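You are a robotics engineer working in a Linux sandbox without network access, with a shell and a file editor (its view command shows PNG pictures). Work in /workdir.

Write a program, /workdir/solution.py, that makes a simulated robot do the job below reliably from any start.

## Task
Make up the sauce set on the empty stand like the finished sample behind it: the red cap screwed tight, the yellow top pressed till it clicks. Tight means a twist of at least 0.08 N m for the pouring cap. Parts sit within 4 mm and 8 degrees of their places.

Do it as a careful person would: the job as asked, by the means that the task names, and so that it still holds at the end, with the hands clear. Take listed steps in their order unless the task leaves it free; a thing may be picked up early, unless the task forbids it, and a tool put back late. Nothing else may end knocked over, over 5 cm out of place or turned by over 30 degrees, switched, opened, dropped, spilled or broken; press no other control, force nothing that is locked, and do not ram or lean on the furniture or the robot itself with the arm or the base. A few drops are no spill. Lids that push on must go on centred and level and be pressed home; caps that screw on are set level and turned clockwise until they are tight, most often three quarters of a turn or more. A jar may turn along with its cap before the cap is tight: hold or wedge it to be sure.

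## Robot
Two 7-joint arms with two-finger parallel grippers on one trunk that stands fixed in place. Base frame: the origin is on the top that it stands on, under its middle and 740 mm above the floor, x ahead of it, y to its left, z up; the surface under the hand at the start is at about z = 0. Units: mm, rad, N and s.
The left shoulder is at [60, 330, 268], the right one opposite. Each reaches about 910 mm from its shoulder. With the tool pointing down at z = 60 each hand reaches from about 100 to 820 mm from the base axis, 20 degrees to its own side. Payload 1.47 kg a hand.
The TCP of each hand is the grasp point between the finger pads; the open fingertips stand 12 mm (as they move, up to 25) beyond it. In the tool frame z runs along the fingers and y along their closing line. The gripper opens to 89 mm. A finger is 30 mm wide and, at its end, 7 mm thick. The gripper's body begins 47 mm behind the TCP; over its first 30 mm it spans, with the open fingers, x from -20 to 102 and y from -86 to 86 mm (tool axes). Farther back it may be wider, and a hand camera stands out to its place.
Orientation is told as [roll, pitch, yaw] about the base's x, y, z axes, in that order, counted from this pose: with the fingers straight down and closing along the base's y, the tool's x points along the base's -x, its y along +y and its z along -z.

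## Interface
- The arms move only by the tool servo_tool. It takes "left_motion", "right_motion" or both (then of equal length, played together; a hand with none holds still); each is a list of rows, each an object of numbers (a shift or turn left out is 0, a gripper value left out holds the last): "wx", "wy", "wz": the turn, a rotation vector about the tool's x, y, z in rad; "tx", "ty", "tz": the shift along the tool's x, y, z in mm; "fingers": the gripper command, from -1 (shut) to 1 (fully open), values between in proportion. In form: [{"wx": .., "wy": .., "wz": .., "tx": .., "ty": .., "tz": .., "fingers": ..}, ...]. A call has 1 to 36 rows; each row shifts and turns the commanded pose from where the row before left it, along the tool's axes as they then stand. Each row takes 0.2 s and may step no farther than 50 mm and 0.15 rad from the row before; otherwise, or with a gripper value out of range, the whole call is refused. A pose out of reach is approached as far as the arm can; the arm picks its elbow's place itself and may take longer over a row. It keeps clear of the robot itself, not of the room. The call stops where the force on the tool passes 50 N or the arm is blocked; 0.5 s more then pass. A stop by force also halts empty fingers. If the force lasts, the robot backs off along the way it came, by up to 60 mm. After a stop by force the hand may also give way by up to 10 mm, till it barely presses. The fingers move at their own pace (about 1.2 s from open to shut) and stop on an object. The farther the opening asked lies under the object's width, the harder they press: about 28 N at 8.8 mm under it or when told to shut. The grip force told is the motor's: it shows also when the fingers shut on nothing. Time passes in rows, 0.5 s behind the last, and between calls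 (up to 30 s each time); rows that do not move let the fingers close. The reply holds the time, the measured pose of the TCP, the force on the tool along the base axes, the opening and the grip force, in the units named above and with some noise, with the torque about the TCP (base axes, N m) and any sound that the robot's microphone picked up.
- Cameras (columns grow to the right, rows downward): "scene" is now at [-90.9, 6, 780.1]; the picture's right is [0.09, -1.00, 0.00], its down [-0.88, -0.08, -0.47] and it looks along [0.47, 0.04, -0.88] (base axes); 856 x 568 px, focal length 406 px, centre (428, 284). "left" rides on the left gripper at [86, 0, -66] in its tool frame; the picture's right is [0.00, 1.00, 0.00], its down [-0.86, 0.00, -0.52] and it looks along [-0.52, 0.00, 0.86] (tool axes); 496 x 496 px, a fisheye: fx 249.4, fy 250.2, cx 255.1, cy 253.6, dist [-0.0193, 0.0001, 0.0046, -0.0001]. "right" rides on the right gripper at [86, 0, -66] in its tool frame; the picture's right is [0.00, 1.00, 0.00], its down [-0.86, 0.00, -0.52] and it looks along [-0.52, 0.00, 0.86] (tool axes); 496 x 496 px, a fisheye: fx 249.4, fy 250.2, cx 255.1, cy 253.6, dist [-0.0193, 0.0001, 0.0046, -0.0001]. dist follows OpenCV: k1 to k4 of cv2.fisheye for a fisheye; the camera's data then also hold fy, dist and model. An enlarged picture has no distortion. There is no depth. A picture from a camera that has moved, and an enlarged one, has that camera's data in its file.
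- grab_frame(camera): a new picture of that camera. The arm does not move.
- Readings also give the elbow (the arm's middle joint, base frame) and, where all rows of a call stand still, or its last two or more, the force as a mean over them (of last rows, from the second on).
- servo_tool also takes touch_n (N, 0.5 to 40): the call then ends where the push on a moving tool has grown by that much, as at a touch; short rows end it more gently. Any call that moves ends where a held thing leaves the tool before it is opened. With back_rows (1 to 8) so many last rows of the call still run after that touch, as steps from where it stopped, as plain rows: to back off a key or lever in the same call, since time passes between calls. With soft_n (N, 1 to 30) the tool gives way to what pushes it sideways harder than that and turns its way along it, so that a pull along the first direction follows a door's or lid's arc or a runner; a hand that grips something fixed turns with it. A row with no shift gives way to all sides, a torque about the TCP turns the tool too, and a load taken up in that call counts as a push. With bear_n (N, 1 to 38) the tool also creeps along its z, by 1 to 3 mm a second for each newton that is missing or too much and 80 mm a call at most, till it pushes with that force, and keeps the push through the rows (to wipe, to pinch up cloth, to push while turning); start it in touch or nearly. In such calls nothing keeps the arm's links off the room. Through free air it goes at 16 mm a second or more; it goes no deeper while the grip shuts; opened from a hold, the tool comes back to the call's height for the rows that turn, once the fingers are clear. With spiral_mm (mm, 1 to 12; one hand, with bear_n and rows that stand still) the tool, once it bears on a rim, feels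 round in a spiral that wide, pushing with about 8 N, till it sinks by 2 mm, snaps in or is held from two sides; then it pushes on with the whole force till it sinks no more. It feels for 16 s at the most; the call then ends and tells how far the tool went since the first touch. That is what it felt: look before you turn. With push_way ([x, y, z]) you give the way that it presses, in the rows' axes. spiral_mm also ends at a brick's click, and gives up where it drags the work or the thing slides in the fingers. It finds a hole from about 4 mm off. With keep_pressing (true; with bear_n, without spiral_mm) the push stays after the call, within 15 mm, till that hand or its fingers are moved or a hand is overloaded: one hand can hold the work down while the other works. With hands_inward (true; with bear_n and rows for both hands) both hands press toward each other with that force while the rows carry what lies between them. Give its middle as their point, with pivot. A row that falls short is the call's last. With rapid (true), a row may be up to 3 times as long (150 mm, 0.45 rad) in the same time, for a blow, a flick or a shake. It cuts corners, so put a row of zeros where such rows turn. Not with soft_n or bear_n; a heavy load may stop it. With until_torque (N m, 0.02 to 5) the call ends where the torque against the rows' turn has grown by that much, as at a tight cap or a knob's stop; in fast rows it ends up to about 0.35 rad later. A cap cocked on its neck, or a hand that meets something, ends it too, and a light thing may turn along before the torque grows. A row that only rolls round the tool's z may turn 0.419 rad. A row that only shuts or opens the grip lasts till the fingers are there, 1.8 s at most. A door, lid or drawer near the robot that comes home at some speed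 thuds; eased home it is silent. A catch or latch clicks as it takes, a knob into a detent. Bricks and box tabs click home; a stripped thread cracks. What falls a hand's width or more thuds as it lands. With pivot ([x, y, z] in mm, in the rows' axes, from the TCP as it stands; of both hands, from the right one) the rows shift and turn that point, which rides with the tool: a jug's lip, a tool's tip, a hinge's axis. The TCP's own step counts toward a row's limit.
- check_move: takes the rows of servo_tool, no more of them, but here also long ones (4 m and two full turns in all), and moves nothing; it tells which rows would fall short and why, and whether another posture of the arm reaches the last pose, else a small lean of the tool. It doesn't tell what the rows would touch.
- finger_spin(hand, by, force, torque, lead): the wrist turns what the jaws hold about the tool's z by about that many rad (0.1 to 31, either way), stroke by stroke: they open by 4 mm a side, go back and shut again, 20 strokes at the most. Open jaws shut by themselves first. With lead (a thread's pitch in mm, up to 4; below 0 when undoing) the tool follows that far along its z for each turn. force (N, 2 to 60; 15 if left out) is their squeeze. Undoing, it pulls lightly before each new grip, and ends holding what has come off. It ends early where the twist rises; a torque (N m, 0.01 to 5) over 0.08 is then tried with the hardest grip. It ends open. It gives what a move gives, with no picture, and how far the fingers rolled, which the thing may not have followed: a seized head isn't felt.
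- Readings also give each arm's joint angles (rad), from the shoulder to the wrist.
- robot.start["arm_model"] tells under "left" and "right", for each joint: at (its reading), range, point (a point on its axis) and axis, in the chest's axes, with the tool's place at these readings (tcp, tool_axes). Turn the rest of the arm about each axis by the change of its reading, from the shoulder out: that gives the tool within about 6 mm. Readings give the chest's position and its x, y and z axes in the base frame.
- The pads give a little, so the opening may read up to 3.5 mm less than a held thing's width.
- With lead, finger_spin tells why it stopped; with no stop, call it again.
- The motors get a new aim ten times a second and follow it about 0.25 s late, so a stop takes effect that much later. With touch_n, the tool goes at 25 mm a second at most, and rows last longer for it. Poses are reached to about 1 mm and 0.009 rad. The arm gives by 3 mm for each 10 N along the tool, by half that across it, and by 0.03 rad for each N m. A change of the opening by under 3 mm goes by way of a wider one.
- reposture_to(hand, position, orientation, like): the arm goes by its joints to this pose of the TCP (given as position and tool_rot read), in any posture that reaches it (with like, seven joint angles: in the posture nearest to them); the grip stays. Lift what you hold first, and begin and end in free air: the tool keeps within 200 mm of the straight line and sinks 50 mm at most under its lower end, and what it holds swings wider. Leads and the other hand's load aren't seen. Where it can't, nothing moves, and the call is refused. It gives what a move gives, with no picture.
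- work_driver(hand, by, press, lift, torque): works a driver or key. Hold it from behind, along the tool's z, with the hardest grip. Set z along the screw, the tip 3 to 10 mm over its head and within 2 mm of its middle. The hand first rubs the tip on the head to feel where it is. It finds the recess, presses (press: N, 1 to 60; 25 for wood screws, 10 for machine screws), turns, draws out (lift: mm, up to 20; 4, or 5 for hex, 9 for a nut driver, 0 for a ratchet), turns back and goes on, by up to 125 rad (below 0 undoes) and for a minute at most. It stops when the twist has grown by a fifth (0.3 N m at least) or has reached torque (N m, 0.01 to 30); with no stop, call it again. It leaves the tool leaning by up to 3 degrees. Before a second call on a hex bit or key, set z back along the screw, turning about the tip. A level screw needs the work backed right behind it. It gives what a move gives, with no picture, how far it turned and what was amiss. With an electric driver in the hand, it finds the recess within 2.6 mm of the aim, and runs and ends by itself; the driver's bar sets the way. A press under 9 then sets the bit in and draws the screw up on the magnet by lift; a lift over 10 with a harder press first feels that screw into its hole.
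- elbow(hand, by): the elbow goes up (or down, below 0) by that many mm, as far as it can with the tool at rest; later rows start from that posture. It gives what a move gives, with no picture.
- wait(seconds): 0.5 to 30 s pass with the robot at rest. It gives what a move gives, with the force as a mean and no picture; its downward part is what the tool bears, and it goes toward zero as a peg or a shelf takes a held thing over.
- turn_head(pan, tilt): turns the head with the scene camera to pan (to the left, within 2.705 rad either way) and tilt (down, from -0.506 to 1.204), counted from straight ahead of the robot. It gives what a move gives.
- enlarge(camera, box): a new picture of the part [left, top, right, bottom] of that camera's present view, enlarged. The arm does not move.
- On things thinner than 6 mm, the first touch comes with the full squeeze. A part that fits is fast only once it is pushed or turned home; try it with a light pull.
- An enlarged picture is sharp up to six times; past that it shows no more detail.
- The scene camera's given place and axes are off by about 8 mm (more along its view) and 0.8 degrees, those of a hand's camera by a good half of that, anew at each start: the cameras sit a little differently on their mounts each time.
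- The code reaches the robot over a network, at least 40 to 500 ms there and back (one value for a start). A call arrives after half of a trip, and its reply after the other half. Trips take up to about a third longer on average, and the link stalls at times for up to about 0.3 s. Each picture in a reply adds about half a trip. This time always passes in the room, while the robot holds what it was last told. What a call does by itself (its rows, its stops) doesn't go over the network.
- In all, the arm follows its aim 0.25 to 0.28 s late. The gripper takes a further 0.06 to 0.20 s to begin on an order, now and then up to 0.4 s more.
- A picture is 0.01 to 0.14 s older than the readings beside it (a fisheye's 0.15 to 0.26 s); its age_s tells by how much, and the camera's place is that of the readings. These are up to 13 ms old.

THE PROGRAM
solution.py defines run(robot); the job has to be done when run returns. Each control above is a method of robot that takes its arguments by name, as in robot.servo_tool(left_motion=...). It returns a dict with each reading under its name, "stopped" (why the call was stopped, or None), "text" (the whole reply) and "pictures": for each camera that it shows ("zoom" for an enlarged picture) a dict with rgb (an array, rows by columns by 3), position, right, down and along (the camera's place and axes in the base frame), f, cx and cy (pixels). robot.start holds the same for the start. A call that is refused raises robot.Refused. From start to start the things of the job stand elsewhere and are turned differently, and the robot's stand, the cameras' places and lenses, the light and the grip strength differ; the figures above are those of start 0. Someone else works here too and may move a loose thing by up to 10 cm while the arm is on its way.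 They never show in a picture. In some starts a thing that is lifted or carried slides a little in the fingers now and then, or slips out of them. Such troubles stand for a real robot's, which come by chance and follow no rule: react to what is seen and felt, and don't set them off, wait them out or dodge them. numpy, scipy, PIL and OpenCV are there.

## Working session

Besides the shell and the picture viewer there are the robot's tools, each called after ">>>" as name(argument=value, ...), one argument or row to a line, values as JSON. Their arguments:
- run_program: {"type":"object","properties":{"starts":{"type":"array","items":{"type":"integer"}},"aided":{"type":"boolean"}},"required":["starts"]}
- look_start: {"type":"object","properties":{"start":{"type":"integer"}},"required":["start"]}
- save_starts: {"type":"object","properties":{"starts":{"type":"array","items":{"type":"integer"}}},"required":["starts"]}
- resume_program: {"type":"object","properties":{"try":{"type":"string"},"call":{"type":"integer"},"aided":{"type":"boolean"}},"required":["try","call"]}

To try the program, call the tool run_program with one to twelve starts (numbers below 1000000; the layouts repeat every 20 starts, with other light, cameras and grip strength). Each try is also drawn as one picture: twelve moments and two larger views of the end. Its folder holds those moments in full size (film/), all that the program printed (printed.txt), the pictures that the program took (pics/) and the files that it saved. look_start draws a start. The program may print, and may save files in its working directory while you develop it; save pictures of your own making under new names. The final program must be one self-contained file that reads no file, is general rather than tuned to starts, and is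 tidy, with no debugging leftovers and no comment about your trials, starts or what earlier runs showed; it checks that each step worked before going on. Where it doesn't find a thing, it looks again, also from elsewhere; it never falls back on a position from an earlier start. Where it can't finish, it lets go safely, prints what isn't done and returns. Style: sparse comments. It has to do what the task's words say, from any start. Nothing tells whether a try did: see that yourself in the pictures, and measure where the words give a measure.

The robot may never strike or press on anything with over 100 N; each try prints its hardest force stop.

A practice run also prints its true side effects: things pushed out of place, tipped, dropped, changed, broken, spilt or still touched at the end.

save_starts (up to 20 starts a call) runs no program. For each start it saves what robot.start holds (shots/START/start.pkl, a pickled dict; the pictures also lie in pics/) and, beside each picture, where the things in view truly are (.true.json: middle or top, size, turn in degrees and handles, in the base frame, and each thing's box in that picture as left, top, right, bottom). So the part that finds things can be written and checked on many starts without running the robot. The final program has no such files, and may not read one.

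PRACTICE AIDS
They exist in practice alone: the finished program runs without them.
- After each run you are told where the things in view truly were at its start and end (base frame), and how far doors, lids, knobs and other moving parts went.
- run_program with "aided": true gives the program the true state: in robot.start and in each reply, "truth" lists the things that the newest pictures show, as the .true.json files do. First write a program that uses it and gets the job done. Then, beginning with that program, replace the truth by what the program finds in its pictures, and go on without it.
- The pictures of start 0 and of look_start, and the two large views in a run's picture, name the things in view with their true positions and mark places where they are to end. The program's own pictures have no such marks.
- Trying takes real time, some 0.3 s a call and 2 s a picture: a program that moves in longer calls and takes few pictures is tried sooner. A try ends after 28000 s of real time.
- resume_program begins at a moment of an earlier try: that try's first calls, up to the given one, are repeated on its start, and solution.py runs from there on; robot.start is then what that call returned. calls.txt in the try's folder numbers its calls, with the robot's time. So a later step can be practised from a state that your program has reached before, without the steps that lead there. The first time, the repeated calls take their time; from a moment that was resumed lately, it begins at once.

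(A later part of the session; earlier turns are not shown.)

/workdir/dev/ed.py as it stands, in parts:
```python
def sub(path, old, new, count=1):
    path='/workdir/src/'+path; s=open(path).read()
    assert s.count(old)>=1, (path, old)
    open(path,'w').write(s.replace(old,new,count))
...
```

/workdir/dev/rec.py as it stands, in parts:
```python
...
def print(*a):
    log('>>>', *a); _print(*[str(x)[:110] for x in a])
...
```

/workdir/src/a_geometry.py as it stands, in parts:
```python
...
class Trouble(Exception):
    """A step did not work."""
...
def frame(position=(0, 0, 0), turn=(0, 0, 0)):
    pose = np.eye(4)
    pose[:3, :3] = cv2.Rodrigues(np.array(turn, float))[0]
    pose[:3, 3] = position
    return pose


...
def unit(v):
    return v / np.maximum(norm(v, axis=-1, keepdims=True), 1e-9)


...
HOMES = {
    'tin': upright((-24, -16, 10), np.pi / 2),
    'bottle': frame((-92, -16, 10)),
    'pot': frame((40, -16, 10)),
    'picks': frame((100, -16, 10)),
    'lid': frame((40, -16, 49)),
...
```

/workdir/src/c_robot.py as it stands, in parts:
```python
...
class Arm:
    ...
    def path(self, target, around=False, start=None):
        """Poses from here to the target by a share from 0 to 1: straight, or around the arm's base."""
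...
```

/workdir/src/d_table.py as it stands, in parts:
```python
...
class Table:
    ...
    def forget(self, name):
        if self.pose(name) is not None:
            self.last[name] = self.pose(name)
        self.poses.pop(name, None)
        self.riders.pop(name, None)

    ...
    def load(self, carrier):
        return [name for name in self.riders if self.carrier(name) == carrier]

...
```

```bash
cd /workdir && cat src/d_table.py
```

```text
# ---------------------------------------------------------------- what is on the table

# The merit that a find must have; tall things come first, since they hide low ones.
TRUST = {'stand': 0.45, 'sample': 0.4, 'holder': 0.3, 'bottle': 0.36, 'tin': 0.45, 'pot': 0.45, 'picks': 0.42,
         'lid': 0.5, 'cap': 0.48, 'top': 0.5}
UNDER = {'lid': 'pot', 'cap': 'bottle', 'top': 'tin'}
# Heights above its home at which a part's foot meets the rim, and at which it comes to rest.
SEATS = {**dict.fromkeys(HOMES, (20, 0)), 'lid': (7, 0), 'cap': (13, 6), 'top': (9, 2)}


def misturn(name, pose, home):
    """How far a part is turned from its home, where that can be seen."""
    return wrap(yaw_of(pose) - yaw_of(home), np.pi) if name in ('tin', 'sign') else 0.0


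class Table:
    """Where the things are. A rider keeps its place on its carrier; a part that is astray may lie in any way."""

    def __init__(self, arms):
        self.poses, self.last, self.astray = {}, {}, set()
        self.riders = {'sign': ('holder', frame((0, 0, 8))), 'card': ('sample', frame((250, 0, 0)))}
        self.fixtures = [(MAST, np.eye(4))] + [(PEDESTAL, frame(arm.base)) for arm in arms]

    def pose(self, name):
        if name not in self.riders:
            return self.poses.get(name)
        carrier, offset = self.riders[name]
        return self.poses[carrier] @ offset if carrier in self.poses else None

    def put(self, name, pose, carrier=None):
        self.forget(name)
        if carrier == 'stand':
            # The sockets have little play, so the stand is where its parts are.
            off = (pose - self.poses['stand'] @ HOMES[name])[:3, 3] * [1, 1, 0]
            self.poses['stand'] = frame(unit(off) * max(0, norm(off) - 1.3)) @ self.poses['stand']
        if carrier:
            self.riders[name] = carrier, inv(self.poses[carrier]) @ pose
        else:
            self.poses[name] = pose

    def forget(self, name):
        if self.pose(name) is not None:
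            self.last[name] = self.pose(name)
        self.poses.pop(name, None)
        self.riders.pop(name, None)

    def lose(self, name, near):
        self.forget(name)
        self.last[name] = near
        self.astray.add(name)

    def enter(self, name, pose):
        """Note how a part was found: in its place, standing on the table, or otherwise."""
        home = self.home(name)
        gap, rest, plumb = (pose - home)[2, 3], SEATS[name][1], upright(pose[:3, 3], yaw_of(pose))
        self.astray.discard(name)
        if (apart(pose, home) < 4 and -3 < gap < rest + 3 and lean_of(pose) < rad(7)
                and abs(misturn(name, pose, home)) < rad(5)):
            self.put(name, at_height(plumb, home[2, 3] + np.clip(gap, 0, rest)), 'stand')
        elif SHAPES[name].round and lean_of(pose) < rad(9) and abs(pose[2, 3]) < 3:
            self.put(name, at_height(plumb, 0))
        else:
            self.put(name, pose)
            self.astray.add(name)

    def carrier(self, name):
        return self.riders.get(name, (None,))[0]

    def load(self, carrier):
        return [name for name in self.riders if self.carrier(name) == carrier]

    def things(self, *without):
        return [(SHAPES[name], self.pose(name)) for name in SHAPES if name not in without and self.pose(name) is not None]

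    def bodies(self, *without):
        return self.fixtures + self.things(*without)

    def home(self, name):
        if name in UNDER and UNDER[name] in self.load('stand'):
            return self.pose(UNDER[name]) @ inv(HOMES[UNDER[name]]) @ HOMES[name]
        return self.poses['stand'] @ HOMES[name]

    def loose(self):
        return [name for name in TRUST if name not in self.riders and name not in self.astray
                and (name != 'holder' or self.load(name))]

    def missing(self):
        return [name for name in self.loose() if name not in self.poses]

    def review(self, view, names=None, farthest=540):
        """Bring the loose things up to date with a wide picture."""
        for name in names or self.loose():
            shape, known = SHAPES['signpost' if name == 'holder' else name], self.poses.get(name)
            others, found = self.bodies(name, *self.load(name)), []
            if known is not None:
                if view.exposure(shape, known, others) < 0.8 or norm(known[:3, 3] - view.eye) > farthest:
                    continue
                found = [judge(view, shape, known, self.bodies(name) if name == 'stand' else others)]
            if not found or found[0][0] < TRUST[name]:
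                step = 5 if shape.round else 10
                places = level(grid(np.arange(30, 640, step), span(520, step)), 0)
                found += candidates(view, shape, places[norm(places - view.eye, axis=1) < farthest], others)
            merit, pose = max(found, key=first, default=(0, None))
            if merit > TRUST[name]:
                self.poses[name] = pose
            elif known is not None and found[0][0] < 0.6 * TRUST[name]:
                self.forget(name)
```

```bash
cd /workdir && sed -n 1,330p src/e_job.py
```

```text
# ---------------------------------------------------------------- the job

NAMES = {'tin': 'spice tin', 'bottle': 'sauce bottle', 'pot': 'mustard pot', 'picks': 'toothpick pot',
         'lid': 'mustard lid', 'cap': 'red cap', 'top': 'yellow top', 'sign': 'table sign', 'stand': 'stand'}
# Height of the fingertips above the part's foot, and its width there.
GRIPS = {'tin': (25, 36), 'bottle': (25, 48), 'pot': (25, 40), 'picks': (25, 28), 'lid': (14, 14), 'cap': (3, 34),
         'top': (2, 37), 'sign': (82, 6)}
STEPS = 'tin', 'bottle', 'pot', 'picks', 'lid', 'cap', 'screw', 'top', 'click', 'sign'
NEEDS = {**UNDER, 'screw': 'cap', 'click': 'top'}
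HEADINGS = np.arange(24) * rad(15)
ZONES = level(grid([170, 430], span(390, 130)[::2]), 0)
SPARE, PITCH = 18, 3.0


def middle(name, pose):
    return apply(pose, SHAPES[name].middle)


def fallen(pose):
    return lean_of(pose) > 0.7


def grip_width(name, pose):
    if not fallen(pose):
        return GRIPS[name][1]
    across = unit(np.cross(pose[:3, 2], [0, 0, 1]))
    return round(2 * SHAPES[name].radius if SHAPES[name].round else np.ptp(points_of([(SHAPES[name], pose)]) @ across))


def grasps(name, pose, tilt):
    """Tool poses that hold a part: from its upper end, or from above and across it if it has fallen."""
    shape, width = SHAPES[name], grip_width(name, pose)
    pad, back = np.array([0, 0, GRIPS[name][0] + 10]), frame((0, 0, 10 - tip_length(width)))
    if not fallen(pose):
        return [pose @ tool(pad + [0, 0, 15 * abs(np.sin(tilt))], heading, tilt) @ back
                for heading in (HEADINGS if shape.round else (0, np.pi))]
    headings = np.arctan2(pose[1, 2], pose[0, 2]) + (HEADINGS if lean_of(pose) > 2.95 else np.array([0, np.pi]))
    poses = [tool(apply(pose, shape.middle * (1 if shape.round else 1.3)), heading, tilt) @ back for heading in headings]
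    return [raised(grasp, max(0, 1 - lowest([(gripper(width), grasp)])) + lift)
            for grasp in poses for lift in ((0, 12) if width < 12 else (0,))]


def clearing(name, pose, grasp, width):
    """How far a hand has to rise from its grasp to be well above the part."""
    return points_of([(SHAPES[name], pose)])[:, 2].max() - apply(grasp, np.array([0, 0, tip_length(width)]))[2] + 25


class Job:
    def __init__(self, robot):
        self.rig = Rig(robot)
        self.arms = [Arm(self.rig, side) for side in ('left', 'right')]
        self.table = Table(self.arms)
        self.finished, self.given_up, self.tried = set(), set(), []
        self.head = self.held = self.source = None

    # -- looking

    def go_over(self, arm, pose, opening=89):
        """Bring one hand high over a pose, the other out of its way, and look around."""
        for other in self.arms:
            if other is not arm:
                other.park()
        arm.rise()
        arm.jump(arm.over(pose), opening)
        if arm.calibrated:
            self.table.review(arm.look())

    def head_view(self, points):
        return View(self.rig.call('enlarge', camera='scene', box=self.head.box(points))['pictures']['zoom'])

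    def look_from_head(self):
        for arm in self.arms:
            arm.park()
        for pan, tilt in ((0, 1.1), (0.25, 0.95), (-0.25, 1.2)):
            self.rig.call('turn_head', pan=pan, tilt=tilt)
            self.rig.call('wait', seconds=0.5)
            self.head = Camera(self.rig.call('grab_frame', camera='scene')['pictures']['scene'])
            self.table.review(self.head_view(grid([100, 660], [-300, 300], [0, 120])), ('stand', 'sample'), np.inf)
            if 'stand' in self.table.poses:
                return
        raise Trouble('the empty stand is not to be seen')

    def watch(self, arm, busy, place):
        """Bring a hand to where its camera sees the face of a sign that the other hand has at that place."""
        links, obstacles = busy.spine(busy.reading('joint angles')), [busy.hand()] + self.table.fixtures
        poses = [tool(apply(at_height(place, HIGH), 200 * np.array([np.sin(a), np.cos(a), 0])), yaw_of(place) - a + flip)
                 for a in grid([0, np.pi], span(0.5, 0.5)).sum(1) for flip in (0, np.pi)]
        for pose in sorted(poses, key=arm.strain):
            if (arm.strain(pose) < np.inf and clearance([(gripper(40), pose)], obstacles) > 30
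                    and norm(arm.spine(arm.posture(pose))[:, None] - links, axis=2).min() > 150):
                return arm.jump(pose, 40)
        raise Trouble('there is no room to look at the table sign')

    def front_view(self, arm, extra):
        """A close picture of the sign's place from the head, or from the idle hand if the head sees it edge on."""
        shape, stand, home = SHAPES['stand'], self.table.poses['stand'], self.table.home('sign')
        idle, others = self.arms[arm is self.arms[0]], self.table.bodies('stand') + [arm.hand()] + extra
        if abs(unit(self.head.eye - home[:3, 3]) @ home[:3, 1]) > 0.3:
            view = self.head_view(apply(stand, grid([-160, 160], [-75, 75], [0, 110])))
        else:
            if idle.parked:
                self.watch(idle, arm, home)
            view = idle.look(middle('sign', home), 120)
        seen = fit_standing(view, shape, stand, 30, others, 0.03)[0]
        seen, support = refine([view], shape, seen, (20, 20, 20, 0.02, 0.02, 0.02), others)
        log('front', support, (seen - stand)[:3, 3], np.degrees(turn_of(seen @ inv(stand))))
        if support < 0.4:
            raise Trouble('the stand is not to be seen from the front')
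        view.mount(inv(view.given) @ stand @ inv(seen) @ inv(view.inward))
        return view

    def calibrate(self, arm):
        """Find how the hand's camera really sits, from several views of the stand."""
        stand = self.table.poses['stand']
        bearing, close, wide = arm.bearing(stand), [], []
        for offset, turn in (((0, 0, HIGH), 0), ((10, 50, 175), 1.9), ((-20, -50, 175), 0.2), ((30, 0, 215), -1.9)):
            pose = tool(stand[:3, 3] + offset, bearing + turn)
            arm.move(pose, around=True) if close else self.go_over(arm, pose)
            wide.append(arm.look())
            close.append(arm.look(middle('stand', stand), 140))
        fix, stand, support = fit_mount(close, SHAPES['stand'], stand)
        if support < 0.55 or norm(fix[:3, 3]) > 25:
            self.table.forget('stand')
            raise Trouble(f'the {arm.side} camera could not be set by the stand')
        arm.fix, arm.calibrated, self.table.poses['stand'] = fix, True, stand
        for view in wide[::-1]:
            view.mount(fix)
            self.table.review(view)

    def search(self):
        """Look from more and more places until nothing is missing."""
        for x, y, heading in ((300, 330, 0.5), (210, 100, 0.3), (430, 180, -0.6), (230, 200, -2.0), (330, 440, 1.8)):
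            for arm in self.arms:
                if self.table.missing():
                    self.go_over(arm, tool((x, y * arm.outward, HIGH), heading * arm.outward))

    def views_of(self, centre, radius, height=HIGH):
        """Enlarged pictures of a place from three sides, or none if it is out of reach."""
        def stations(arm):
            poses = [arm.over(tool(centre + 100 * np.array([np.cos(heading), np.sin(heading), 0]), heading), height)
                     for heading in arm.bearing(frame(centre)) + span(2.1, 0.3)]
            return arm, [pose for pose in poses if max(arm.strain(pose), arm.strain(arm.over(pose))) < 8]

        arm, poses = max(map(stations, self.arms[::1 if centre[1] > 0 else -1]), key=lambda option: len(option[1]))
        views = []
        for pose in (poses[0], poses[len(poses) // 2], poses[-1]) if len(poses) > 2 else ():
            self.go_over(arm, pose)
            arm.move(pose)
            views.append(arm.look(centre, radius))
        return views

    def locate(self, name):
        """Look for a part that may lie in any way, first where it was last: widely, then closely."""
        table, shape = self.table, SHAPES[name]
        table.forget(name)
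        near = middle(name, table.last.get(name, table.home(name))) * [1, 1, 0]
        stages = (180, 8, np.arange(4, 110, 8), HIGH, 0.2), (15, 3, span(15, 3), 175, 0.36)
        for centre in [near] + sorted(ZONES, key=lambda zone: norm(zone - near)):
            for radius, step, levels, height, trust in stages:
                views = self.views_of(centre, max(radius, 30 + 0.6 * shape.height), height)
                places = centre + grid(span(radius, step), span(radius, step), levels)
                merit, pose = hunt(views, shape, TINTS[name], places, step, table.bodies()) if views else (0, None)
                log('hunt', name, radius, len(views), merit, merit and (middle(name, pose), np.degrees(lean_of(pose))))
                if merit < trust:
                    break
                centre = middle(name, pose)
            else:
                return table.enter(name, self.labelled(views[1], name, pose))

    def get_ready(self, step):
        table = self.table
        for arm in self.arms:
            if not arm.calibrated:
                if 'stand' not in table.poses:
                    self.look_from_head()
                self.calibrate(arm)
        missing = set(table.missing())
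        if missing - self.given_up or missing & {'stand', 'holder' if step == 'sign' else step}:
            self.search()
        if 'stand' not in table.poses:
            raise Trouble('the stand is not to be seen')
        for name in HOMES:
            unknown = table.pose(name) is None
            if (unknown or name in table.astray) if name == step else unknown and name in table.astray - self.given_up:
                self.locate(name)
        self.given_up = {name for name in SHAPES if table.pose(name) is None}
        if step in self.given_up:
            raise Trouble(f'the {NAMES[step]} is not to be seen')

    def measure(self, views, name, slack=(4, 4, 0, 0, 0, 0), extra=(), heights=None, trust=0.4):
        """Fit a thing closely where it is believed to be, or at one of several heights there."""
        shape, pose, others = SHAPES[name], self.table.pose(name), self.table.bodies(name) + list(extra)
        if name in self.table.loose():
            pose = snap(views[0], shape, pose, 8, others=others)
        starts = [at_height(pose, z) for z in heights] if heights else [pose]
        pose, support = max((refine(views, shape, start, slack, others) for start in starts), key=second)
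        log('measure', name, support, pose[:3, 3] - self.table.pose(name)[:3, 3], turn_of(pose @ inv(self.table.pose(name))))
        if support < trust:
            raise Trouble(f'the {NAMES[name]} is not where it was')
        return pose

    def measure_stand(self, view, extra=()):
        self.table.poses['stand'] = self.measure([view], 'stand', (2, 2, 0, 0, 0, 0.01), extra)

    def labelled(self, view, name, pose):
        """A part's pose, for the tin turned to where its label is."""
        faced = face_label(view, pose, self.table.bodies(name)) if name == 'tin' and not fallen(pose) else None
        if name == 'tin': log('label', faced is not None, faced is not None and np.degrees(yaw_of(faced)))
        return pose if faced is None else faced

    def look_at(self, arm, name):
        """Take a close look at a part that is to be picked."""
        table, shape = self.table, SHAPES[name]
        view = arm.look(middle(name, table.pose(name)), max(45, 0.7 * shape.height))
        if table.carrier(name) == 'holder':
            holder = fit_standing(view, SHAPES['signpost'], table.poses['holder'], 8, table.bodies('holder', name))[0]
            table.poses['holder'] = holder
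        pose = self.measure([view], name, (4, 4, 0, 0, 0, 0) if shape.round else (1, 1, 0, 0.01, 0.01, 0.03))
        table.put(name, self.labelled(view, name, pose), table.carrier(name))
        return table.pose(name)

    # -- planning

    def cost(self, arm, pose, opening, obstacles):
        """How awkward and how cramped it is to come down to a pose; what was tried before costs more."""
        cost = arm.strain(pose) + 0.5 * arm.strain(arm.over(pose))
        if cost == np.inf:
            return cost
        hand = arm.front(pose, opening)
        gap = min(clearance(hand, obstacles), clearance([(gripper(opening), raised(pose, 50))], self.table.fixtures))
        if gap < 2 or points_of(hand)[:, 2].min() < 0:
            return np.inf
        return cost + 30 / gap + sum(1 + 3 * (norm(turn_of(inv(tried) @ pose)) < 0.3)
                                     for other, tried in self.tried if other is arm and apart(pose, tried) < 40)

    def best_drop(self, arm, name, hold, width):
        """The cheapest tool pose that has a part at its home, as (cost, pose)."""
        home = raised(self.table.home(name), SEATS[name][1])
        drops = [home @ upright((0, 0, 0), turn) @ inv(hold)
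                 for turn in ((0, np.pi) if name in ('tin', 'sign') else HEADINGS)]
        obstacles = self.table.bodies(name, 'stand', UNDER.get(name))
        return min(((self.cost(arm, drop, width + 12, obstacles), drop) for drop in drops), key=first)

    def best_rest(self, arm, name, hold, width):
        """The cheapest tool pose that has a part on a free spot, as (cost, pose).

        A round part is to stand as upright as may be, the sign to lie with its foot away from the arm.
        """
        shape, obstacles = SHAPES[name], self.table.bodies(name)
        near = self.table.poses[name] if name in self.table.poses else arm.pose
        spots = level(grid(np.arange(160, 480, 35), span(385, 35)), 5)
        room = distances(spots, obstacles, 130) - max(shape.radius, shape.height / 2)
        effort = (norm(spots[:, :2] - near[:2, 3], axis=1) / 100 + 150 / np.maximum(room, 1)
                  + abs(norm(spots - arm.base, axis=1) - 370) / 50)
        righting, lean = np.arctan2(hold[0, 2], -hold[2, 2]), 0 if shape.round else np.pi / 2
        best = np.inf, None
        for tilt in {np.clip(righting - np.copysign(lean, righting), -most, 1.2) for most in (0.62, 0.87)}:
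            for i in np.argsort(effort)[:25:5]:
                for heading in HEADINGS[::2]:
                    rest = tool((0, 0, 0), heading, tilt) @ hold
                    rest = frame(spots[i] - middle(name, rest)) @ rest
                    rest = raised(rest, -lowest([(shape, rest)]))
                    cost = effort[i] + 40 * abs(lean_of(rest) - lean) + 8 + 8 * unit(spots[i] - arm.base) @ rest[:3, 2]
                    if cost < best[0] and room[i] > 20:
                        drop = rest @ inv(hold)
                        best = min(best, (cost + self.cost(arm, drop, width + 12, obstacles), drop), key=first)
        return best

    def best_grasp(self, name, plan):
        """The hand and its pose that are best for taking a part and for setting it down by the plan, or None."""
        pose, obstacles = self.table.pose(name), self.table.bodies(name)
        width, best = grip_width(name, pose), (np.inf, None)
        for tilt in sorted(span(0.72 if SHAPES[name].round and not fallen(pose) else 0.96, 0.24), key=abs):
            for arm in self.arms if 6 * abs(tilt) < best[0] else ():
                options = [(self.cost(arm, grasp, width + SPARE, obstacles) + 6 * abs(tilt), grasp)
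                           for grasp in grasps(name, pose, tilt)]
                for cost, grasp in sorted(options, key=first)[:8 if name == 'tin' and not fallen(pose) else 2]:
                    if cost < best[0]:
                        best = min(best, (cost + plan(arm, name, inv(grasp) @ pose, width)[0], (arm, grasp)), key=first)
        log('grasp', name, best[0], width, best[1] and (best[1][0].side, np.degrees(heading_of(best[1][1])), lean_of(best[1][1] @ DOWN)))
        return best[1]

    def best_press(self, name, *beneath):
        """The hand and its pose that are best for pressing on a part with shut fingers."""
        pose, obstacles = self.table.pose(name), self.table.bodies(name, *beneath)
        crown = (*middle(name, pose)[:2], points_of([(SHAPES[name], pose)])[:, 2].max())
        presses = [fingertips_at(crown, heading, 0, 0) for heading in HEADINGS]
        cost, arm, press = min(((self.cost(arm, press, 0, obstacles), arm, press)
                                for arm in self.arms for press in presses), key=first)
        if cost == np.inf:
            raise Trouble(f'there is no room for the fingers at the {NAMES[name]}')
        self.tried.append((arm, press))
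        return arm, press

    def route(self, arm, name, hold, width, start, target):
        """Tool poses from over one pose to over another that keep a part as low as is safe, even if it sags."""
        shape, things, at = SHAPES[name], self.table.things(name), arm.path(at_height(target, start[2, 3]), True, start)
        poses, sag = [at(share) for share in np.linspace(0, 1, rows_needed(at, 25) + 1)], shape.height - GRIPS[name][0]
        needs = [headroom(arm.front(pose, width) + [(shape, raised(pose @ hold, -z)) for z in (0, min(sag, 30))], things)
                 for pose in poses]
        order = np.arange(len(poses))
        lifts = (needs - 25 * np.maximum(abs(order - order[:, None]) - 1, 0)).max(1)
        return [raised(pose, lift) for pose, lift in zip(poses, lifts)]

    # -- picking and placing

    def pick(self, name, plan):
        """Pick a part up if there is a grip from which it can be set down by the plan; tells whether there is."""
        choice = self.best_grasp(name, plan)
        if choice is None:
            return False
        (arm, grasp), table, planned = choice, self.table, self.table.pose(name)
        hold, width = inv(grasp) @ planned, grip_width(name, planned)

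        def aim(pose):
            """The planned grasp, moved along with the part."""
            if pose is None or 'stand' not in table.poses:
                raise Trouble(f'the {NAMES[name]} or the stand is gone from its place')
            turn = 0 if SHAPES[name].round else wrap(yaw_of(pose @ inv(planned)), np.pi)
            pad = np.array([0, 0, GRIPS[name][0] + 10])
            moved = upright(apply(pose, pad), turn) @ frame(-apply(planned, pad)) @ grasp
            moved = at_height(moved, grasp[2, 3])
            if apart(pose, planned) > 25 or self.cost(arm, moved, width + SPARE, table.bodies(name)) == np.inf:
                raise Trouble(f'the {NAMES[name]} or a thing beside it has moved')
            return moved

        self.tried.append((arm, grasp))
        self.go_over(arm, grasp, width + SPARE)
```

```bash
cd /workdir && sed -n '331,$p' src/e_job.py
```

```text
        target, above = aim(table.pose(name)), clearing(name, planned, grasp, width)
        drop, hover = plan(arm, name, hold, width)[1], raised(target, max(above, 150 - target[2, 3]))
        way = [] if drop is None else self.route(arm, name, hold, width, target, drop)
        if not way or not arm.can_follow([hover, target, *way[:-1:3], way[-1], drop]):
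            raise Trouble(f'the {arm.side} arm cannot take the {NAMES[name]} that way')
        arm.move(hover)
        table.review(arm.look())
        aim(table.pose(name))
        target = aim(self.look_at(arm, name))
        if plan(arm, name, inv(target) @ table.pose(name), width)[0] == np.inf:
            raise Trouble(f'the {NAMES[name]} could not be set down from that grip')
        for lift in (above, 0):
            if arm.feel(raised(target, lift), 3):
                raise Trouble(f'the hand touched something on its way to the {NAMES[name]}')
            target = aim(self.look_at(arm, name))
            arm.settle(raised(target, lift), within=0.8)
        if not arm.grip(width):
            table.lose(name, table.pose(name))
            raise Trouble(f'the {NAMES[name]} is not between the fingers')
        log('gripped', name, arm.opening, arm.reading('grip_force'))
        self.source = self.look_at(arm, name)
        self.held = arm, name, inv(arm.pose) @ self.source
        table.lose(name, self.source)
        arm.move(raised(arm.pose, 25), step=12)
        return True

    def drag(self, name):
        """Draw a part that cannot be gripped into the open with the fingertips."""
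        table, (arm, press) = self.table, self.best_press(name)
        pose, shifts = table.pose(name), ring(60, (0, 0, 0), 24)[:, :3]
        shift = frame(shifts[distances(middle(name, pose) + shifts, table.bodies(name), 100).argmax()])
        self.go_over(arm, press, 0)
        arm.move(raised(press, 12))
        table.lose(name, pose)
        if arm.feel(raised(press, -12), 1.5, step=1):
            arm.move(shift @ arm.pose, step=4, bear_n=3)
        arm.rise()

    def check_grip(self):
        arm, name, _ = self.held
        if not arm.gripping():
            raise Trouble(f'the {NAMES[name]} has slipped out of the fingers')

    def check_hold(self, view):
        """Measure how the part lies in the fingers: it may have slid or swung, but most likely has not."""
        arm, name, hold = self.held
        shape, others, was = SHAPES[name], self.table.bodies(), arm.pose @ hold
        axes = upright(arm.pose[:3, 3], yaw_of(arm.pose))
        between = axes @ frame(turn=(np.pi / 2, 0, 0))

        def fit(start, slack, doubt):
            pose, support = refine([view], shape, start, slack, others, axes, (2, 1.2, 0.8))
            return support - doubt - 0.004 * norm(middle(name, pose) - middle(name, was)), pose

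        fits = [fit(was, (0.3, 0.7, 0.3, 0, 0, 0), 0), fit(snap(view, shape, was, 3, step=1), (0.5, 0.5, 0.3, 0, 0, 0), 0.02)]
        for slide in np.arange(0, shape.height - GRIPS[name][0], 5):
            fits.append(fit(snap(view, shape, raised(was, -slide), 4, (0,), others, between, 1), (1, 1, 1, 0, 0, 0), 0.03))
        merit, pose = max(fits, key=first)
        for swing in span(0.24, 0.08) if merit < 0.65 else ():
            start = snap(view, shape, pose, 4, (swing,), others, between, 1)
            fits.append(fit(start, (1, 1, 1, 0.01, 0.05, 0), 0.12))
        merit, pose = max(fits, key=first)
        log('hold', name, merit, (pose - was)[:3, 3], np.degrees(lean_of(pose)), np.array([f[0] for f in fits]))
        if merit < 0.3:
            raise Trouble(f'the {NAMES[name]} lies oddly in the fingers')
        self.held = arm, name, inv(arm.pose) @ self.labelled(view, name, pose)
        return pose

    def check_sign(self, view):
        """The hand sees the sign only edge on, so it takes a second view to tell how it lies in the fingers."""
        arm, name, hold = self.held
        shape, others, was = SHAPES[name], self.table.bodies() + [arm.hand()], arm.pose @ hold
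        front, face = self.front_view(arm, [(shape, was)]), was @ frame((0, 0, 20), (np.pi / 2, 0, 0))
        start = snap(front, shape, was, 24, span(0.15, 0.05), others, face)

        def fit(guess):
            """The dark slot must not be taken for the sign's foot."""
            pose, support = refine([view, front], shape, guess, (4, 4, 1, 0.005, 0.01, 0.05), others, face, (2, 0.8))
            rows = apply(pose, grid(span(18, 3), [3 * np.sign(apply(inv(pose), front.eye)[1])], [2, 5, 20]))
            light = np.median(front.sample(front.lab, front.project(rows))[:, 0].reshape(-1, 3), 0)
            return pose, support * min(1, light.min() / light[2] + 0.3)

        pose, support = max(map(fit, [was] + [raised(start, z) for z in span(12, 3)]), key=second)
        log('sign', support, (start - was)[:3, 3], (pose - was)[:3, 3], np.degrees(turn_of(pose @ inv(was))))
        if support < 0.4:
            raise Trouble('the table sign lies oddly in the fingers')
        self.held = arm, name, inv(arm.pose) @ pose

    def carry(self, target):
        arm, name, hold = self.held
        way = self.route(arm, name, hold, arm.width, arm.pose, target)
        log('route', np.array([lowest([(SHAPES[name], p @ hold)]) for p in way]).round())
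        arm.move(way[0])
        arm.servo(arm.rows(way[1:]) + [{}])
        self.check_grip()

    def lower(self, goal, depth, look=lambda: None):
        """Bring the held part `depth` down into the place that `goal` gives, in hops; tells whether it went in."""
        arm, name, _ = self.held

        def seat(lift):
            return raised(goal(), lift) @ inv(self.held[2])

        arm.feel(seat(depth + 12), 3)
        for hop in range(12):
            self.check_grip()
            look()
            nudge = frame(0.6 * max(0, hop - 1) ** 0.5 * np.array([np.cos(2.4 * hop), np.sin(2.4 * hop), 0]))
            if arm.pose[2, 3] < seat(depth + 3)[2, 3]:
                arm.move(at_height(arm.pose, seat(depth + 4)[2, 3]))
            arm.settle(nudge @ seat(depth + 3), self.held[2][:3, 3])
            touched = arm.feel(nudge @ seat(-6), 3, step=1.2)
            short = (arm.pose @ self.held[2] - goal())[2, 3]
            log('down', name, touched, short, arm.reading('contact_force'), (arm.pose @ self.held[2] - goal())[:2, 3])
            if touched and -5 < short < 0.32 * depth:
                return True
            arm.move(raised(arm.pose, depth + 12 - short), step=12)
        return False

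    def place(self):
        table, (arm, name, hold) = self.table, self.held
        (rim, rest), size = SEATS[name], max(50, 0.8 * SHAPES[name].height)
        cost, drop = self.best_drop(arm, name, hold, arm.width)
        if cost == np.inf:
            raise Trouble(f'there is no room to set the {NAMES[name]} down')
        self.carry(drop)
        wide = arm.look()
        wide.blockers.append((SHAPES[name], self.check_hold(arm.look(middle(name, arm.pose @ hold), size))))
        table.review(wide, ('stand',))
        if 'stand' not in table.poses or apart(table.home(name), drop @ hold) > 15:
            raise Trouble('the stand has moved')
        turn = yaw_of(drop @ hold) - yaw_of(table.home(name))
        turn = turn - wrap(turn, np.pi) if name in ('tin', 'sign') else turn

        def goal():
            return raised(table.home(name), rest) @ upright((0, 0, 0), turn)

        def look():
            view = arm.look(middle(name, raised(table.home(name), rim + 4)), max(70, size))
            part = [(SHAPES[name], arm.pose @ self.held[2] if name == 'sign' else self.check_hold(view))]
            self.measure_stand(view, part)
            if name in UNDER:
                table.put(UNDER[name], self.measure([view], UNDER[name], (1, 1, 0, 0, 0, 0), part), 'stand')
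            if name == 'sign':
                self.check_sign(view)

        if not self.lower(goal, rim - rest, look):
            raise Trouble(f'the {NAMES[name]} does not go in')
        self.let_go()
        self.inspect(arm, name, goal())

    def let_go(self):
        (arm, name, hold), self.held = self.held, None
        self.table.lose(name, arm.pose @ hold)
        arm.fingers(max(arm.width, arm.opening) + 12)
        arm.move(raised(arm.pose, clearing(name, arm.pose @ hold, arm.pose, arm.width)), step=20)

    def set_aside(self):
        """Set the held part down on a free spot, or the sign where it stood."""
        arm, name, hold = self.held
        back = name == 'sign' and not fallen(self.source)
        try:
            drop = self.source @ inv(hold) if back else self.best_rest(arm, name, hold, arm.width)[1]
            if drop is not None:
                self.carry(drop)
            if back:
                self.lower(lambda: self.source, 20)
        finally:
            if arm.loaded():
                arm.feel(raised(arm.pose, -5 - lowest([(SHAPES[name], arm.pose @ hold)])), 2, step=2)
            self.let_go()

    def inspect(self, arm, name, expected):
        """See that a part sits in its place."""
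        table = self.table
        table.put(name, expected)
        views = [arm.look(middle(name, expected), 80)]
        self.measure_stand(views[0])
        if name == 'sign':
            views.append(self.front_view(arm, []))
        slack = (2, 2, 1, 0, 0, 0) if SHAPES[name].round else (1, 1, 1, 0.03, 0.03, 0.03)
        pose = self.labelled(views[0], name, self.measure(views, name, slack, [arm.hand()], trust=0.6))
        home = table.home(name)
        log('inspect', name, pose[:3, 3] - home[:3, 3], np.degrees(misturn(name, pose, home)), np.degrees(lean_of(pose)))
        table.enter(name, pose)
        if not self.done(name):
            raise Trouble(f'the {NAMES[name]} does not sit right')

    def check(self):
        """Look the set over from three sides; a part that does not show in its place counts as astray."""
        table = self.table
        views = self.views_of(middle('stand', table.poses['stand']) + [0, 0, 35], 150)
        if not views:
            raise Trouble('the set cannot be looked over')
        table.poses['stand'] = self.measure(views, 'stand', (2, 2, 0, 0, 0, 0.01))
        for name in set(table.load('stand')) - set(UNDER.values()):
            known = table.pose(name)
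            pose, support = refine(views, SHAPES[name], known, (2, 2, 2, 0.1, 0.1, 0), table.bodies(name))
            log('check', name, support, (pose - table.home(name))[:3, 3], np.degrees(lean_of(pose)))
            if support > 0.4:
                table.enter(name, pose)
            else:
                table.lose(name, known)

    # -- the cap and the top

    def best_hold(self):
        """The hand that holds the bottle and its pose, the other hand and its poses through one stroke."""
        foot, width = self.table.pose('bottle')[:3, 3], GRIPS['bottle'][1]
        turns, obstacles = np.arange(48) * rad(7.5), self.table.bodies('bottle', 'cap')
        twists = [fingertips_at(foot + [0, 0, 82], turn, 0, 34) for turn in turns]
        holds = [fingertips_at(foot + [0, 0, 41], turn, -1.03, width) @ frame((0, 0, 3)) for turn in turns]
        gaps = np.array([min(clearance([(gripper(44), raised(twist, z))], [(gripper(width), holds[0])])
                             for z in (0, 30, 70)) for twist in twists])
        best = np.inf, None
        for holder, turner in (self.arms, self.arms[::-1]):
            costs = np.array([self.cost(turner, twist, 44, obstacles) for twist in twists])
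            if costs.min() == np.inf:
                continue
            links = turner.spine(turner.posture(twists[costs.argmin()]))
            for i in range(0, 48, 2):
                cost, room = self.cost(holder, holds[i], width + SPARE, obstacles), np.roll(gaps, i)
                if cost >= best[0]:
                    continue
                between = norm(holder.spine(holder.posture(holds[i]))[:, None] - links, axis=2).min()
                for start, length in grid(np.arange(48), np.arange(5, 16)) if between > 135 else ():
                    stroke = (start - np.arange(length + 1)) % 48
                    if room[stroke].min() > 4:
                        total = cost + costs[stroke].max() + 25 / room[stroke].min() + 50 / length + 600 / between
                        best = min(best, (total, (holder, holds[i], turner, [twists[k] for k in stroke])), key=first)
        if best[1] is None:
            raise Trouble('there is no room to hold the bottle')
        log('hold plan', best[0], best[1][0].side, np.degrees(heading_of(best[1][1])), lean_of(best[1][1] @ DOWN), np.degrees([heading_of(best[1][3][0]), heading_of(best[1][3][-1])]))
        return best[1]

    def screw(self):
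        table, width = self.table, GRIPS['bottle'][1]
        holder, hold, turner, stroke = self.best_hold()
        planned = table.pose('bottle')

        def follow(name):
            shift = (table.pose(name) - planned)[:3, 3] * [1, 1, 0] if 'stand' in table.poses else np.inf
            if norm(shift) > 10:
                raise Trouble('the stand has moved')
            return frame(shift)

        def look_at_cap():
            view = turner.look(middle('cap', table.pose('cap')), 45)
            heights = [HOMES['cap'][2, 3] + z for z in (0, 3, 6)]
            table.put('cap', self.measure([view], 'cap', (2, 2, 2, 0, 0, 0), [holder.hand()], heights), 'stand')
            return table.pose('cap')[2, 3] - HOMES['cap'][2, 3]

        self.tried += [(holder, hold), (turner, stroke[0])]
        self.go_over(holder, hold, width + SPARE)
        if not holder.can_follow([follow('bottle') @ hold]):
            raise Trouble(f'the {holder.side} arm cannot reach the bottle that way')
        holder.move(raised(follow('bottle') @ hold, 95))
        view = holder.look(middle('bottle', planned), 90)
        self.measure_stand(view)
        table.put('bottle', self.measure([view], 'bottle'), 'stand')
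        holder.settle(raised(follow('bottle') @ hold, 80), within=0.8)
        if holder.feel(follow('bottle') @ hold, 3):
            raise Trouble('the hand touched something on its way to the bottle')
        holder.settle(follow('bottle') @ hold)
        if not holder.grip(width):
            raise Trouble('the bottle is not between the fingers')
        turner.jump(at_height(stroke[len(stroke) // 2], HIGH + 30), 44)
        turner.move(raised(follow('bottle') @ stroke[0], 45))
        look_at_cap()
        start = follow('cap') @ stroke[0]
        turner.settle(raised(start, 25))
        if turner.feel(start, 3):
            raise Trouble('the hand touched something on its way to the cap')
        tight = self.twist(turner, start, (len(stroke) - 1) * rad(7.5))
        turner.move(raised(turner.pose, 45), step=20)
        gap = look_at_cap()
        log('cap', tight, gap)
        self.withdraw()
        if not tight or gap > 2:
            raise Trouble('the red cap is not tight')

    def twist(self, arm, start, angle):
        """Turn the cap clockwise, stroke by stroke, until it has resisted twice; tells whether it did."""
        stiff = 0
        for _ in range(int(7 * np.pi / angle)):
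            step = min(0.025, angle / 20) if stiff else angle / np.ceil(angle / 0.1)
            rows = [{'wz': step, 'tz': PITCH * step / (2 * np.pi)}] * (20 if stiff else round(angle / step))
            arm.settle(start, within=0.6)
            arm.fingers(GRIPS['cap'][1] - 8)
            stopped = arm.servo(rows, until_torque=0.22)['stopped']
            stiff = stiff + 1 if stopped or abs(arm.reading('torque')[2]) > 0.12 else 0
            log('stroke', arm.opening, arm.reading('grip_force'), arm.reading('torque'), arm.reading('contact_force'), np.degrees(heading_of(arm.pose)), bool(stopped))
            arm.fingers(44)
            if stiff == 2:
                return True
            arm.servo([{'wz': -wrap(heading_of(start) - heading_of(arm.pose)) / 6}] * 6)
        return False

    def click(self):
        table, (arm, press) = self.table, self.best_press('top', 'tin')
        top = table.pose('top')
        self.go_over(arm, press, 40)
        if 'stand' not in table.poses or apart(top, table.pose('top')) > 10:
            raise Trouble('the stand has moved')
        arm.move(raised(press, 50))
        view = arm.look(middle('top', top), 70)
        self.measure_stand(view)
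        press = frame((self.measure([view], 'top', (2, 2, 2, 0, 0, 0)) - top)[:3, 3] * [1, 1, 0]) @ press
        arm.fingers(0)
        arm.settle(raised(press, 6))
        for depth in (9, 14):
            arm.feel(raised(press, -depth), 14, step=1)
            log('press', arm.pose[:3, 3] - press[:3, 3], arm.reading('contact_force'), self.rig.sounds)
            if 'snap' in self.rig.sounds:
                break
        arm.move(raised(press, 50), step=15)
        if 'snap' not in self.rig.sounds:
            raise Trouble('the yellow top has not clicked')

    # -- the whole

    def done(self, step):
        return step in self.finished or step in self.table.load('stand')

    def bring(self, name):
        """Put a part in its place, or else to where and how it is easier to take."""
        pose = self.table.pose(name)
        if not (SHAPES[name].round and fallen(pose)) and self.pick(name, self.best_drop):
            self.place()
        elif name == 'sign' and not fallen(pose):
            raise Trouble('there is no room to grip the table sign')
        elif self.pick(name, self.best_rest):
            self.set_aside()
        else:
            self.drag(name)

    def do(self, step):
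        self.get_ready(step)
        if step not in HOMES:
            getattr(self, step)()
            self.finished.add(step)
        elif not self.done(step):
            self.bring(step)
        self.tried = []

    def withdraw(self):
        """Open the hands and park them, the upper one first."""
        for arm in sorted(self.arms, key=lambda arm: -arm.pose[2, 3]):
            if arm.reading('grip_force') > 5:
                arm.fingers(arm.opening + 14)
            arm.park()

    def recover(self):
        """After trouble: set down what is held, look what has changed and get out of the way."""
        if self.held:
            self.set_aside() if self.held[0].loaded() else self.let_go()
        busy = [arm for arm in self.arms if not arm.parked]
        if len(busy) == 1 and busy[0].calibrated:
            if busy[0].reading('grip_force') > 5:
                busy[0].fingers(busy[0].opening + 14)
            busy[0].rise()
            self.table.review(busy[0].look())
        self.withdraw()

    def attempt(self, action, *arguments):
        """Carry out an action; tells whether the robot is free to go on."""
        for _ in range(4):
            try:
                action(*arguments)
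                return True
            except Trouble as trouble:
                print(f'Trouble: {trouble}.')
                action, arguments = self.recover, ()
        return False

    def work(self):
        for step in (*STEPS, 'check', *STEPS):
            for _ in range(12):
                if self.done(step) or (step in NEEDS and not self.done(NEEDS[step])):
                    break
                log('STEP', step, self.rig.now['time'])
                if not self.attempt(self.do, step):
                    return
                if step in self.given_up:
                    break
        self.attempt(self.withdraw)


def run(robot):
    job = Job(robot)
    job.work()
    left = [step for step in STEPS if not job.done(step)]
    print('Not done: ' + ', '.join(left) if left else 'The sauce set is made up.')
```

```bash
cd /workdir && cat dev/ed.py && cat dev/sum.sh && ls && ls runs 2>/dev/null | tail -15; python3 - <<'E'
import json
d=json.load(open('start0/pics/000_scene.json'))
print({k:v for k,v in d.items() if k not in ('rgb',)})
E
ls shots/0 shots/0/pics; cat shots/0/pics/*scene*.true.json | head -c 5000
```

```text
def sub(path, old, new, count=1):
    path='/workdir/src/'+path; s=open(path).read()
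    assert s.count(old)>=1, (path, old)
    open(path,'w').write(s.replace(old,new,count))
def between(path, a, b, new):
    path='/workdir/src/'+path; s=open(path).read(); i=s.index(a); j=s.index(b,i)
    open(path,'w').write(s[:i]+new+s[j:])
# usage: sum.sh RUNPREFIX : short digest of the logs
for d in /workdir/runs/$1*; do echo "== $(basename $d)"; awk '
/HELD|STEP|label True|gripped|holding|stroke|grasp|hold plan|cpu| route | front 0.[6-9]/ {next}
/TRUTH held/ {last=$0; next}
/ hold [a-z]+ 0/ { s=$0; gsub(/[][]/," ",s); split(s,a," "); if (a[5]<0.55 || a[8]<-1.5 || a[8]>1.5 || a[9]>3) {print last; print substr($0,1,90)}; next}
/ measure / { if ($5<0.55) print; next}
/ check [a-z]+ 0/ { if ($5<0.6) print; next}
/ sign 0/ { if ($4<0.6) print; next}
/ down / { if ($6>1.5 || $6<-1.5) {n++; if (n<400 && ($6<6 || $6>22)) print}; next}
/ inspect | press | top \[|heard.: .snap| cap True/ {next}
/FINAL/ { s=$0; gsub(/[][]/," ",s); split(s,a," "); if (a[5]*a[5]+a[6]*a[6]>9 || a[7]>1.6 || a[7]<-1.5 || a[9]>4 || a[9]<-4 || a[11]>2) print; next}
{print}' $(ls $d/log.txt 2>/dev/null || echo $d/printed.txt) | cut -c1-210; done
dev
layouts.txt
pics
runs
shots
solution.py
src
start0
029_start4
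030_start9
031_start8
032_start100
032_start101
032_start102
032_start103
032_start104
032_start105
032_start106
032_start107
032_start108
032_start109
032_start110
032_start111
{'position': [-90.9, 6.0, 780.1], 'right': [0.0862, -0.9963, 0.0], 'down': [-0.879, -0.076, -0.4706], 'along': [0.4689, 0.0406, -0.8823], 'f': 405.7, 'cx': 428.0, 'cy': 284.0, 'age_s': 0.035}
shots/0:
pics
start.pkl

shots/0/pics:
000_left.json
000_left.png
000_left.true.json
000_right.json
000_right.png
000_right.true.json
000_scene.json
000_scene.png
000_scene.true.json
{"time_s": 0.0, "things": [{"name": "sauce stand", "centre": [340.0, 87.0, 15.0], "size": [256.0, 100.0, 30.0], "yaw": -84.0, "tilt": 0, "foot_top_z": [0.0, 30.0], "box": [350, 246, 471, 294]}, {"name": "sauce bottle", "centre": [260.0, -216.0, 44.0], "size": [48.0, 48.0, 87.0], "yaw": 34.0, "tilt": 0, "foot_top_z": [0.0, 87.0], "box": [538, 293, 569, 326]}, {"name": "spice tin", "centre": [353.0, 323.0, 31.0], "size": [36.0, 36.0, 61.0], "yaw": 80.0, "tilt": 0, "foot_top_z": [0.0, 61.0], "box": [295, 241, 317, 267]}, {"name": "mustard pot", "centre": [434.0, -171.0, 23.0], "size": [40.0, 40.0, 46.0], "yaw": -32.0, "tilt": 0, "foot_top_z": [0.0, 46.0], "box": [518, 227, 539, 253]}, {"name": "toothpick pot", "centre": [469.0, 266.0, 33.0], "size": [28.0, 28.0, 65.0], "yaw": -18.0, "tilt": 0, "foot_top_z": [0.0, 65.0], "box": [333, 201, 349, 226]}, {"name": "table number sign", "centre": [261.0, 344.0, 66.0], "size": [46.0, 6.0, 116.0], "yaw": -68.0, "tilt": 0, "foot_top_z": [8.0, 124.0], "box": [261, 266, 299, 295]}, {"name": "mustard pot lid", "centre": [476.0, 98.0, 14.0], "size": [41.0, 41.0, 27.0], "yaw": -76.0, "tilt": 0, "foot_top_z": [0.0, 27.0], "box": [404, 215, 421, 229]}, {"name": "pouring cap", "centre": [213.0, 164.0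, 17.0], "size": [34.0, 34.0, 34.0], "yaw": -40.0, "tilt": 0, "foot_top_z": [0.0, 34.0], "box": [359, 312, 377, 330]}, {"name": "shaker top", "centre": [178.0, -215.0, 7.0], "size": [37.0, 37.0, 14.0], "yaw": 169.0, "tilt": 0, "foot_top_z": [0.0, 14.0], "box": [542, 343, 562, 362]}, {"name": "sample mustard pot lid", "centre": [564.0, 30.0, 63.0], "size": [41.0, 41.0, 27.0], "yaw": -90.0, "tilt": 0, "foot_top_z": [49.0, 76.0], "box": [436, 174, 453, 188]}, {"name": "sample toothpick pot", "centre": [564.0, -30.0, 43.0], "size": [28.0, 28.0, 65.0], "yaw": -90.0, "tilt": 0, "foot_top_z": [10.0, 75.0], "box": [463, 175, 475, 195]}, {"name": "sample pouring cap", "centre": [564.0, 162.0, 101.0], "size": [34.0, 34.0, 34.0], "yaw": -90.0, "tilt": 0, "foot_top_z": [84.0, 118.0], "box": [380, 158, 395, 175]}, {"name": "sample shaker top", "centre": [564.0, 94.0, 69.0], "size": [37.0, 37.0, 14.0], "yaw": 0.0, "tilt": 0, "foot_top_z": [62.0, 76.0], "box": [409, 168, 425, 184]}, {"name": "sample mustard pot", "centre": [564.0, 30.0, 33.0], "size": [40.0, 40.0, 46.0], "yaw": -90.0, "tilt": 0, "foot_top_z": [10.0, 56.0], "box": [436, 184, 452, 196]}, {"name": "sign holder", "centre": [261.0, 344.0, 12.0], "size": [70.0, 60.0, 24.0], "yaw": -68.0, "tilt": 0, "foot_top_z": [0.0, 24.0], "box": [270, 279, 308, 312]}, {"name": "sample card", "centre": [580.0, -180.0, 35.0], "size": [160.0, 50.0, 70.0], "yaw": -90.0, "tilt": 0, "foot_top_z": [0.0, 70.0], "box": [496, 176, 569, 207]}]}
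```

View /workdir/start0/pics/000_scene.png

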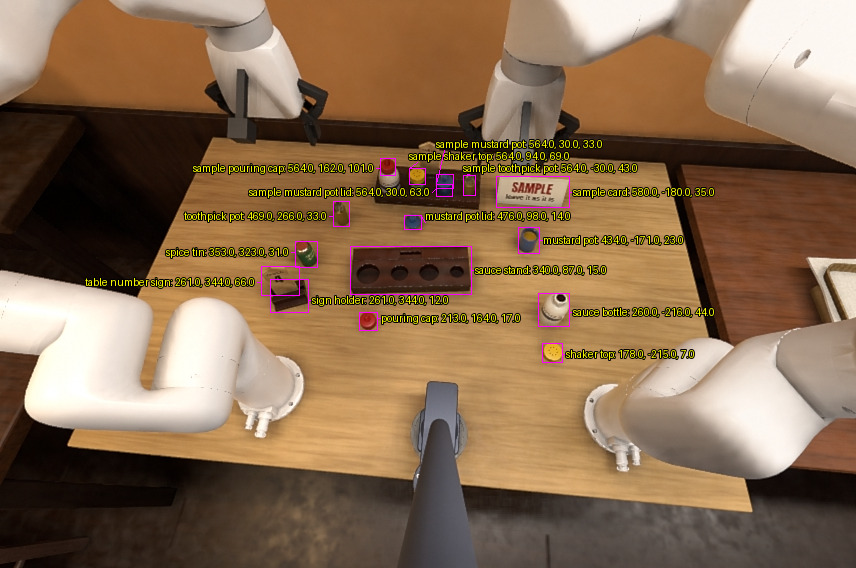

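```bash
cd /workdir && cp -r src dev/src_run032 && python3 - <<'E'
import sys; sys.path.insert(0,'dev')
from ed import *
sub('d_table.py', '''class Table:
    """Where''', '''class Poses(dict):
    def __missing__(self, name):
        raise Trouble(f'the {name} is not to be seen')


class Table:
    """Where''')
sub('d_table.py', "self.poses, self.last, self.astray = {}, {}, set()", "self.poses, self.last, self.astray = Poses(), {}, set()")
sub('d_table.py', '''    def put(self, name, pose, carrier=None):
        self.forget(name)
        if carrier == 'stand':
            # The sockets have little play, so the stand is where its parts are.
            off = (pose - self.poses['stand'] @ HOMES[name])[:3, 3] * [1, 1, 0]
            self.poses['stand'] = frame(unit(off) * max(0, norm(off) - 1.3)) @ self.poses['stand']
''', '''    def known(self, name):
        pose = self.pose(name)
        return self.poses[name] if pose is None else pose

    def put(self, name, pose, carrier=None):
        if carrier == 'stand':
            # The sockets have little play, so the stand is where its parts are.
            off = (pose - self.poses['stand'] @ HOMES[name])[:3, 3] * [1, 1, 0]
            self.poses['stand'] = frame(unit(off) * max(0, norm(off) - 1.3)) @ self.poses['stand']
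        self.forget(name)
''')
E
grep -n "table.pose(" src/e_job.py
```

```text
185:            unknown = table.pose(name) is None
188:        self.given_up = {name for name in SHAPES if table.pose(name) is None}
194:        shape, pose, others = SHAPES[name], self.table.pose(name), self.table.bodies(name) + list(extra)
199:        log('measure', name, support, pose[:3, 3] - self.table.pose(name)[:3, 3], turn_of(pose @ inv(self.table.pose(name))))
216:        view = arm.look(middle(name, table.pose(name)), max(45, 0.7 * shape.height))
222:        return table.pose(name)
273:        pose, obstacles = self.table.pose(name), self.table.bodies(name)
287:        pose, obstacles = self.table.pose(name), self.table.bodies(name, *beneath)
314:        (arm, grasp), table, planned = choice, self.table, self.table.pose(name)
331:        target, above = aim(table.pose(name)), clearing(name, planned, grasp, width)
338:        aim(table.pose(name))
340:        if plan(arm, name, inv(target) @ table.pose(name), width)[0] == np.inf:
348:            table.lose(name, table.pose(name))
360:        pose, shifts = table.pose(name), ring(60, (0, 0, 0), 24)[:, :3]
527:            known = table.pose(name)
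539:        foot, width = self.table.pose('bottle')[:3, 3], GRIPS['bottle'][1]
569:        planned = table.pose('bottle')
572:            shift = (table.pose(name) - planned)[:3, 3] * [1, 1, 0] if 'stand' in table.poses else np.inf
578:            view = turner.look(middle('cap', table.pose('cap')), 45)
581:            return table.pose('cap')[2, 3] - HOMES['cap'][2, 3]
631:        top = table.pose('top')
633:        if 'stand' not in table.poses or apart(top, table.pose('top')) > 10:
657:        pose = self.table.pose(name)
```

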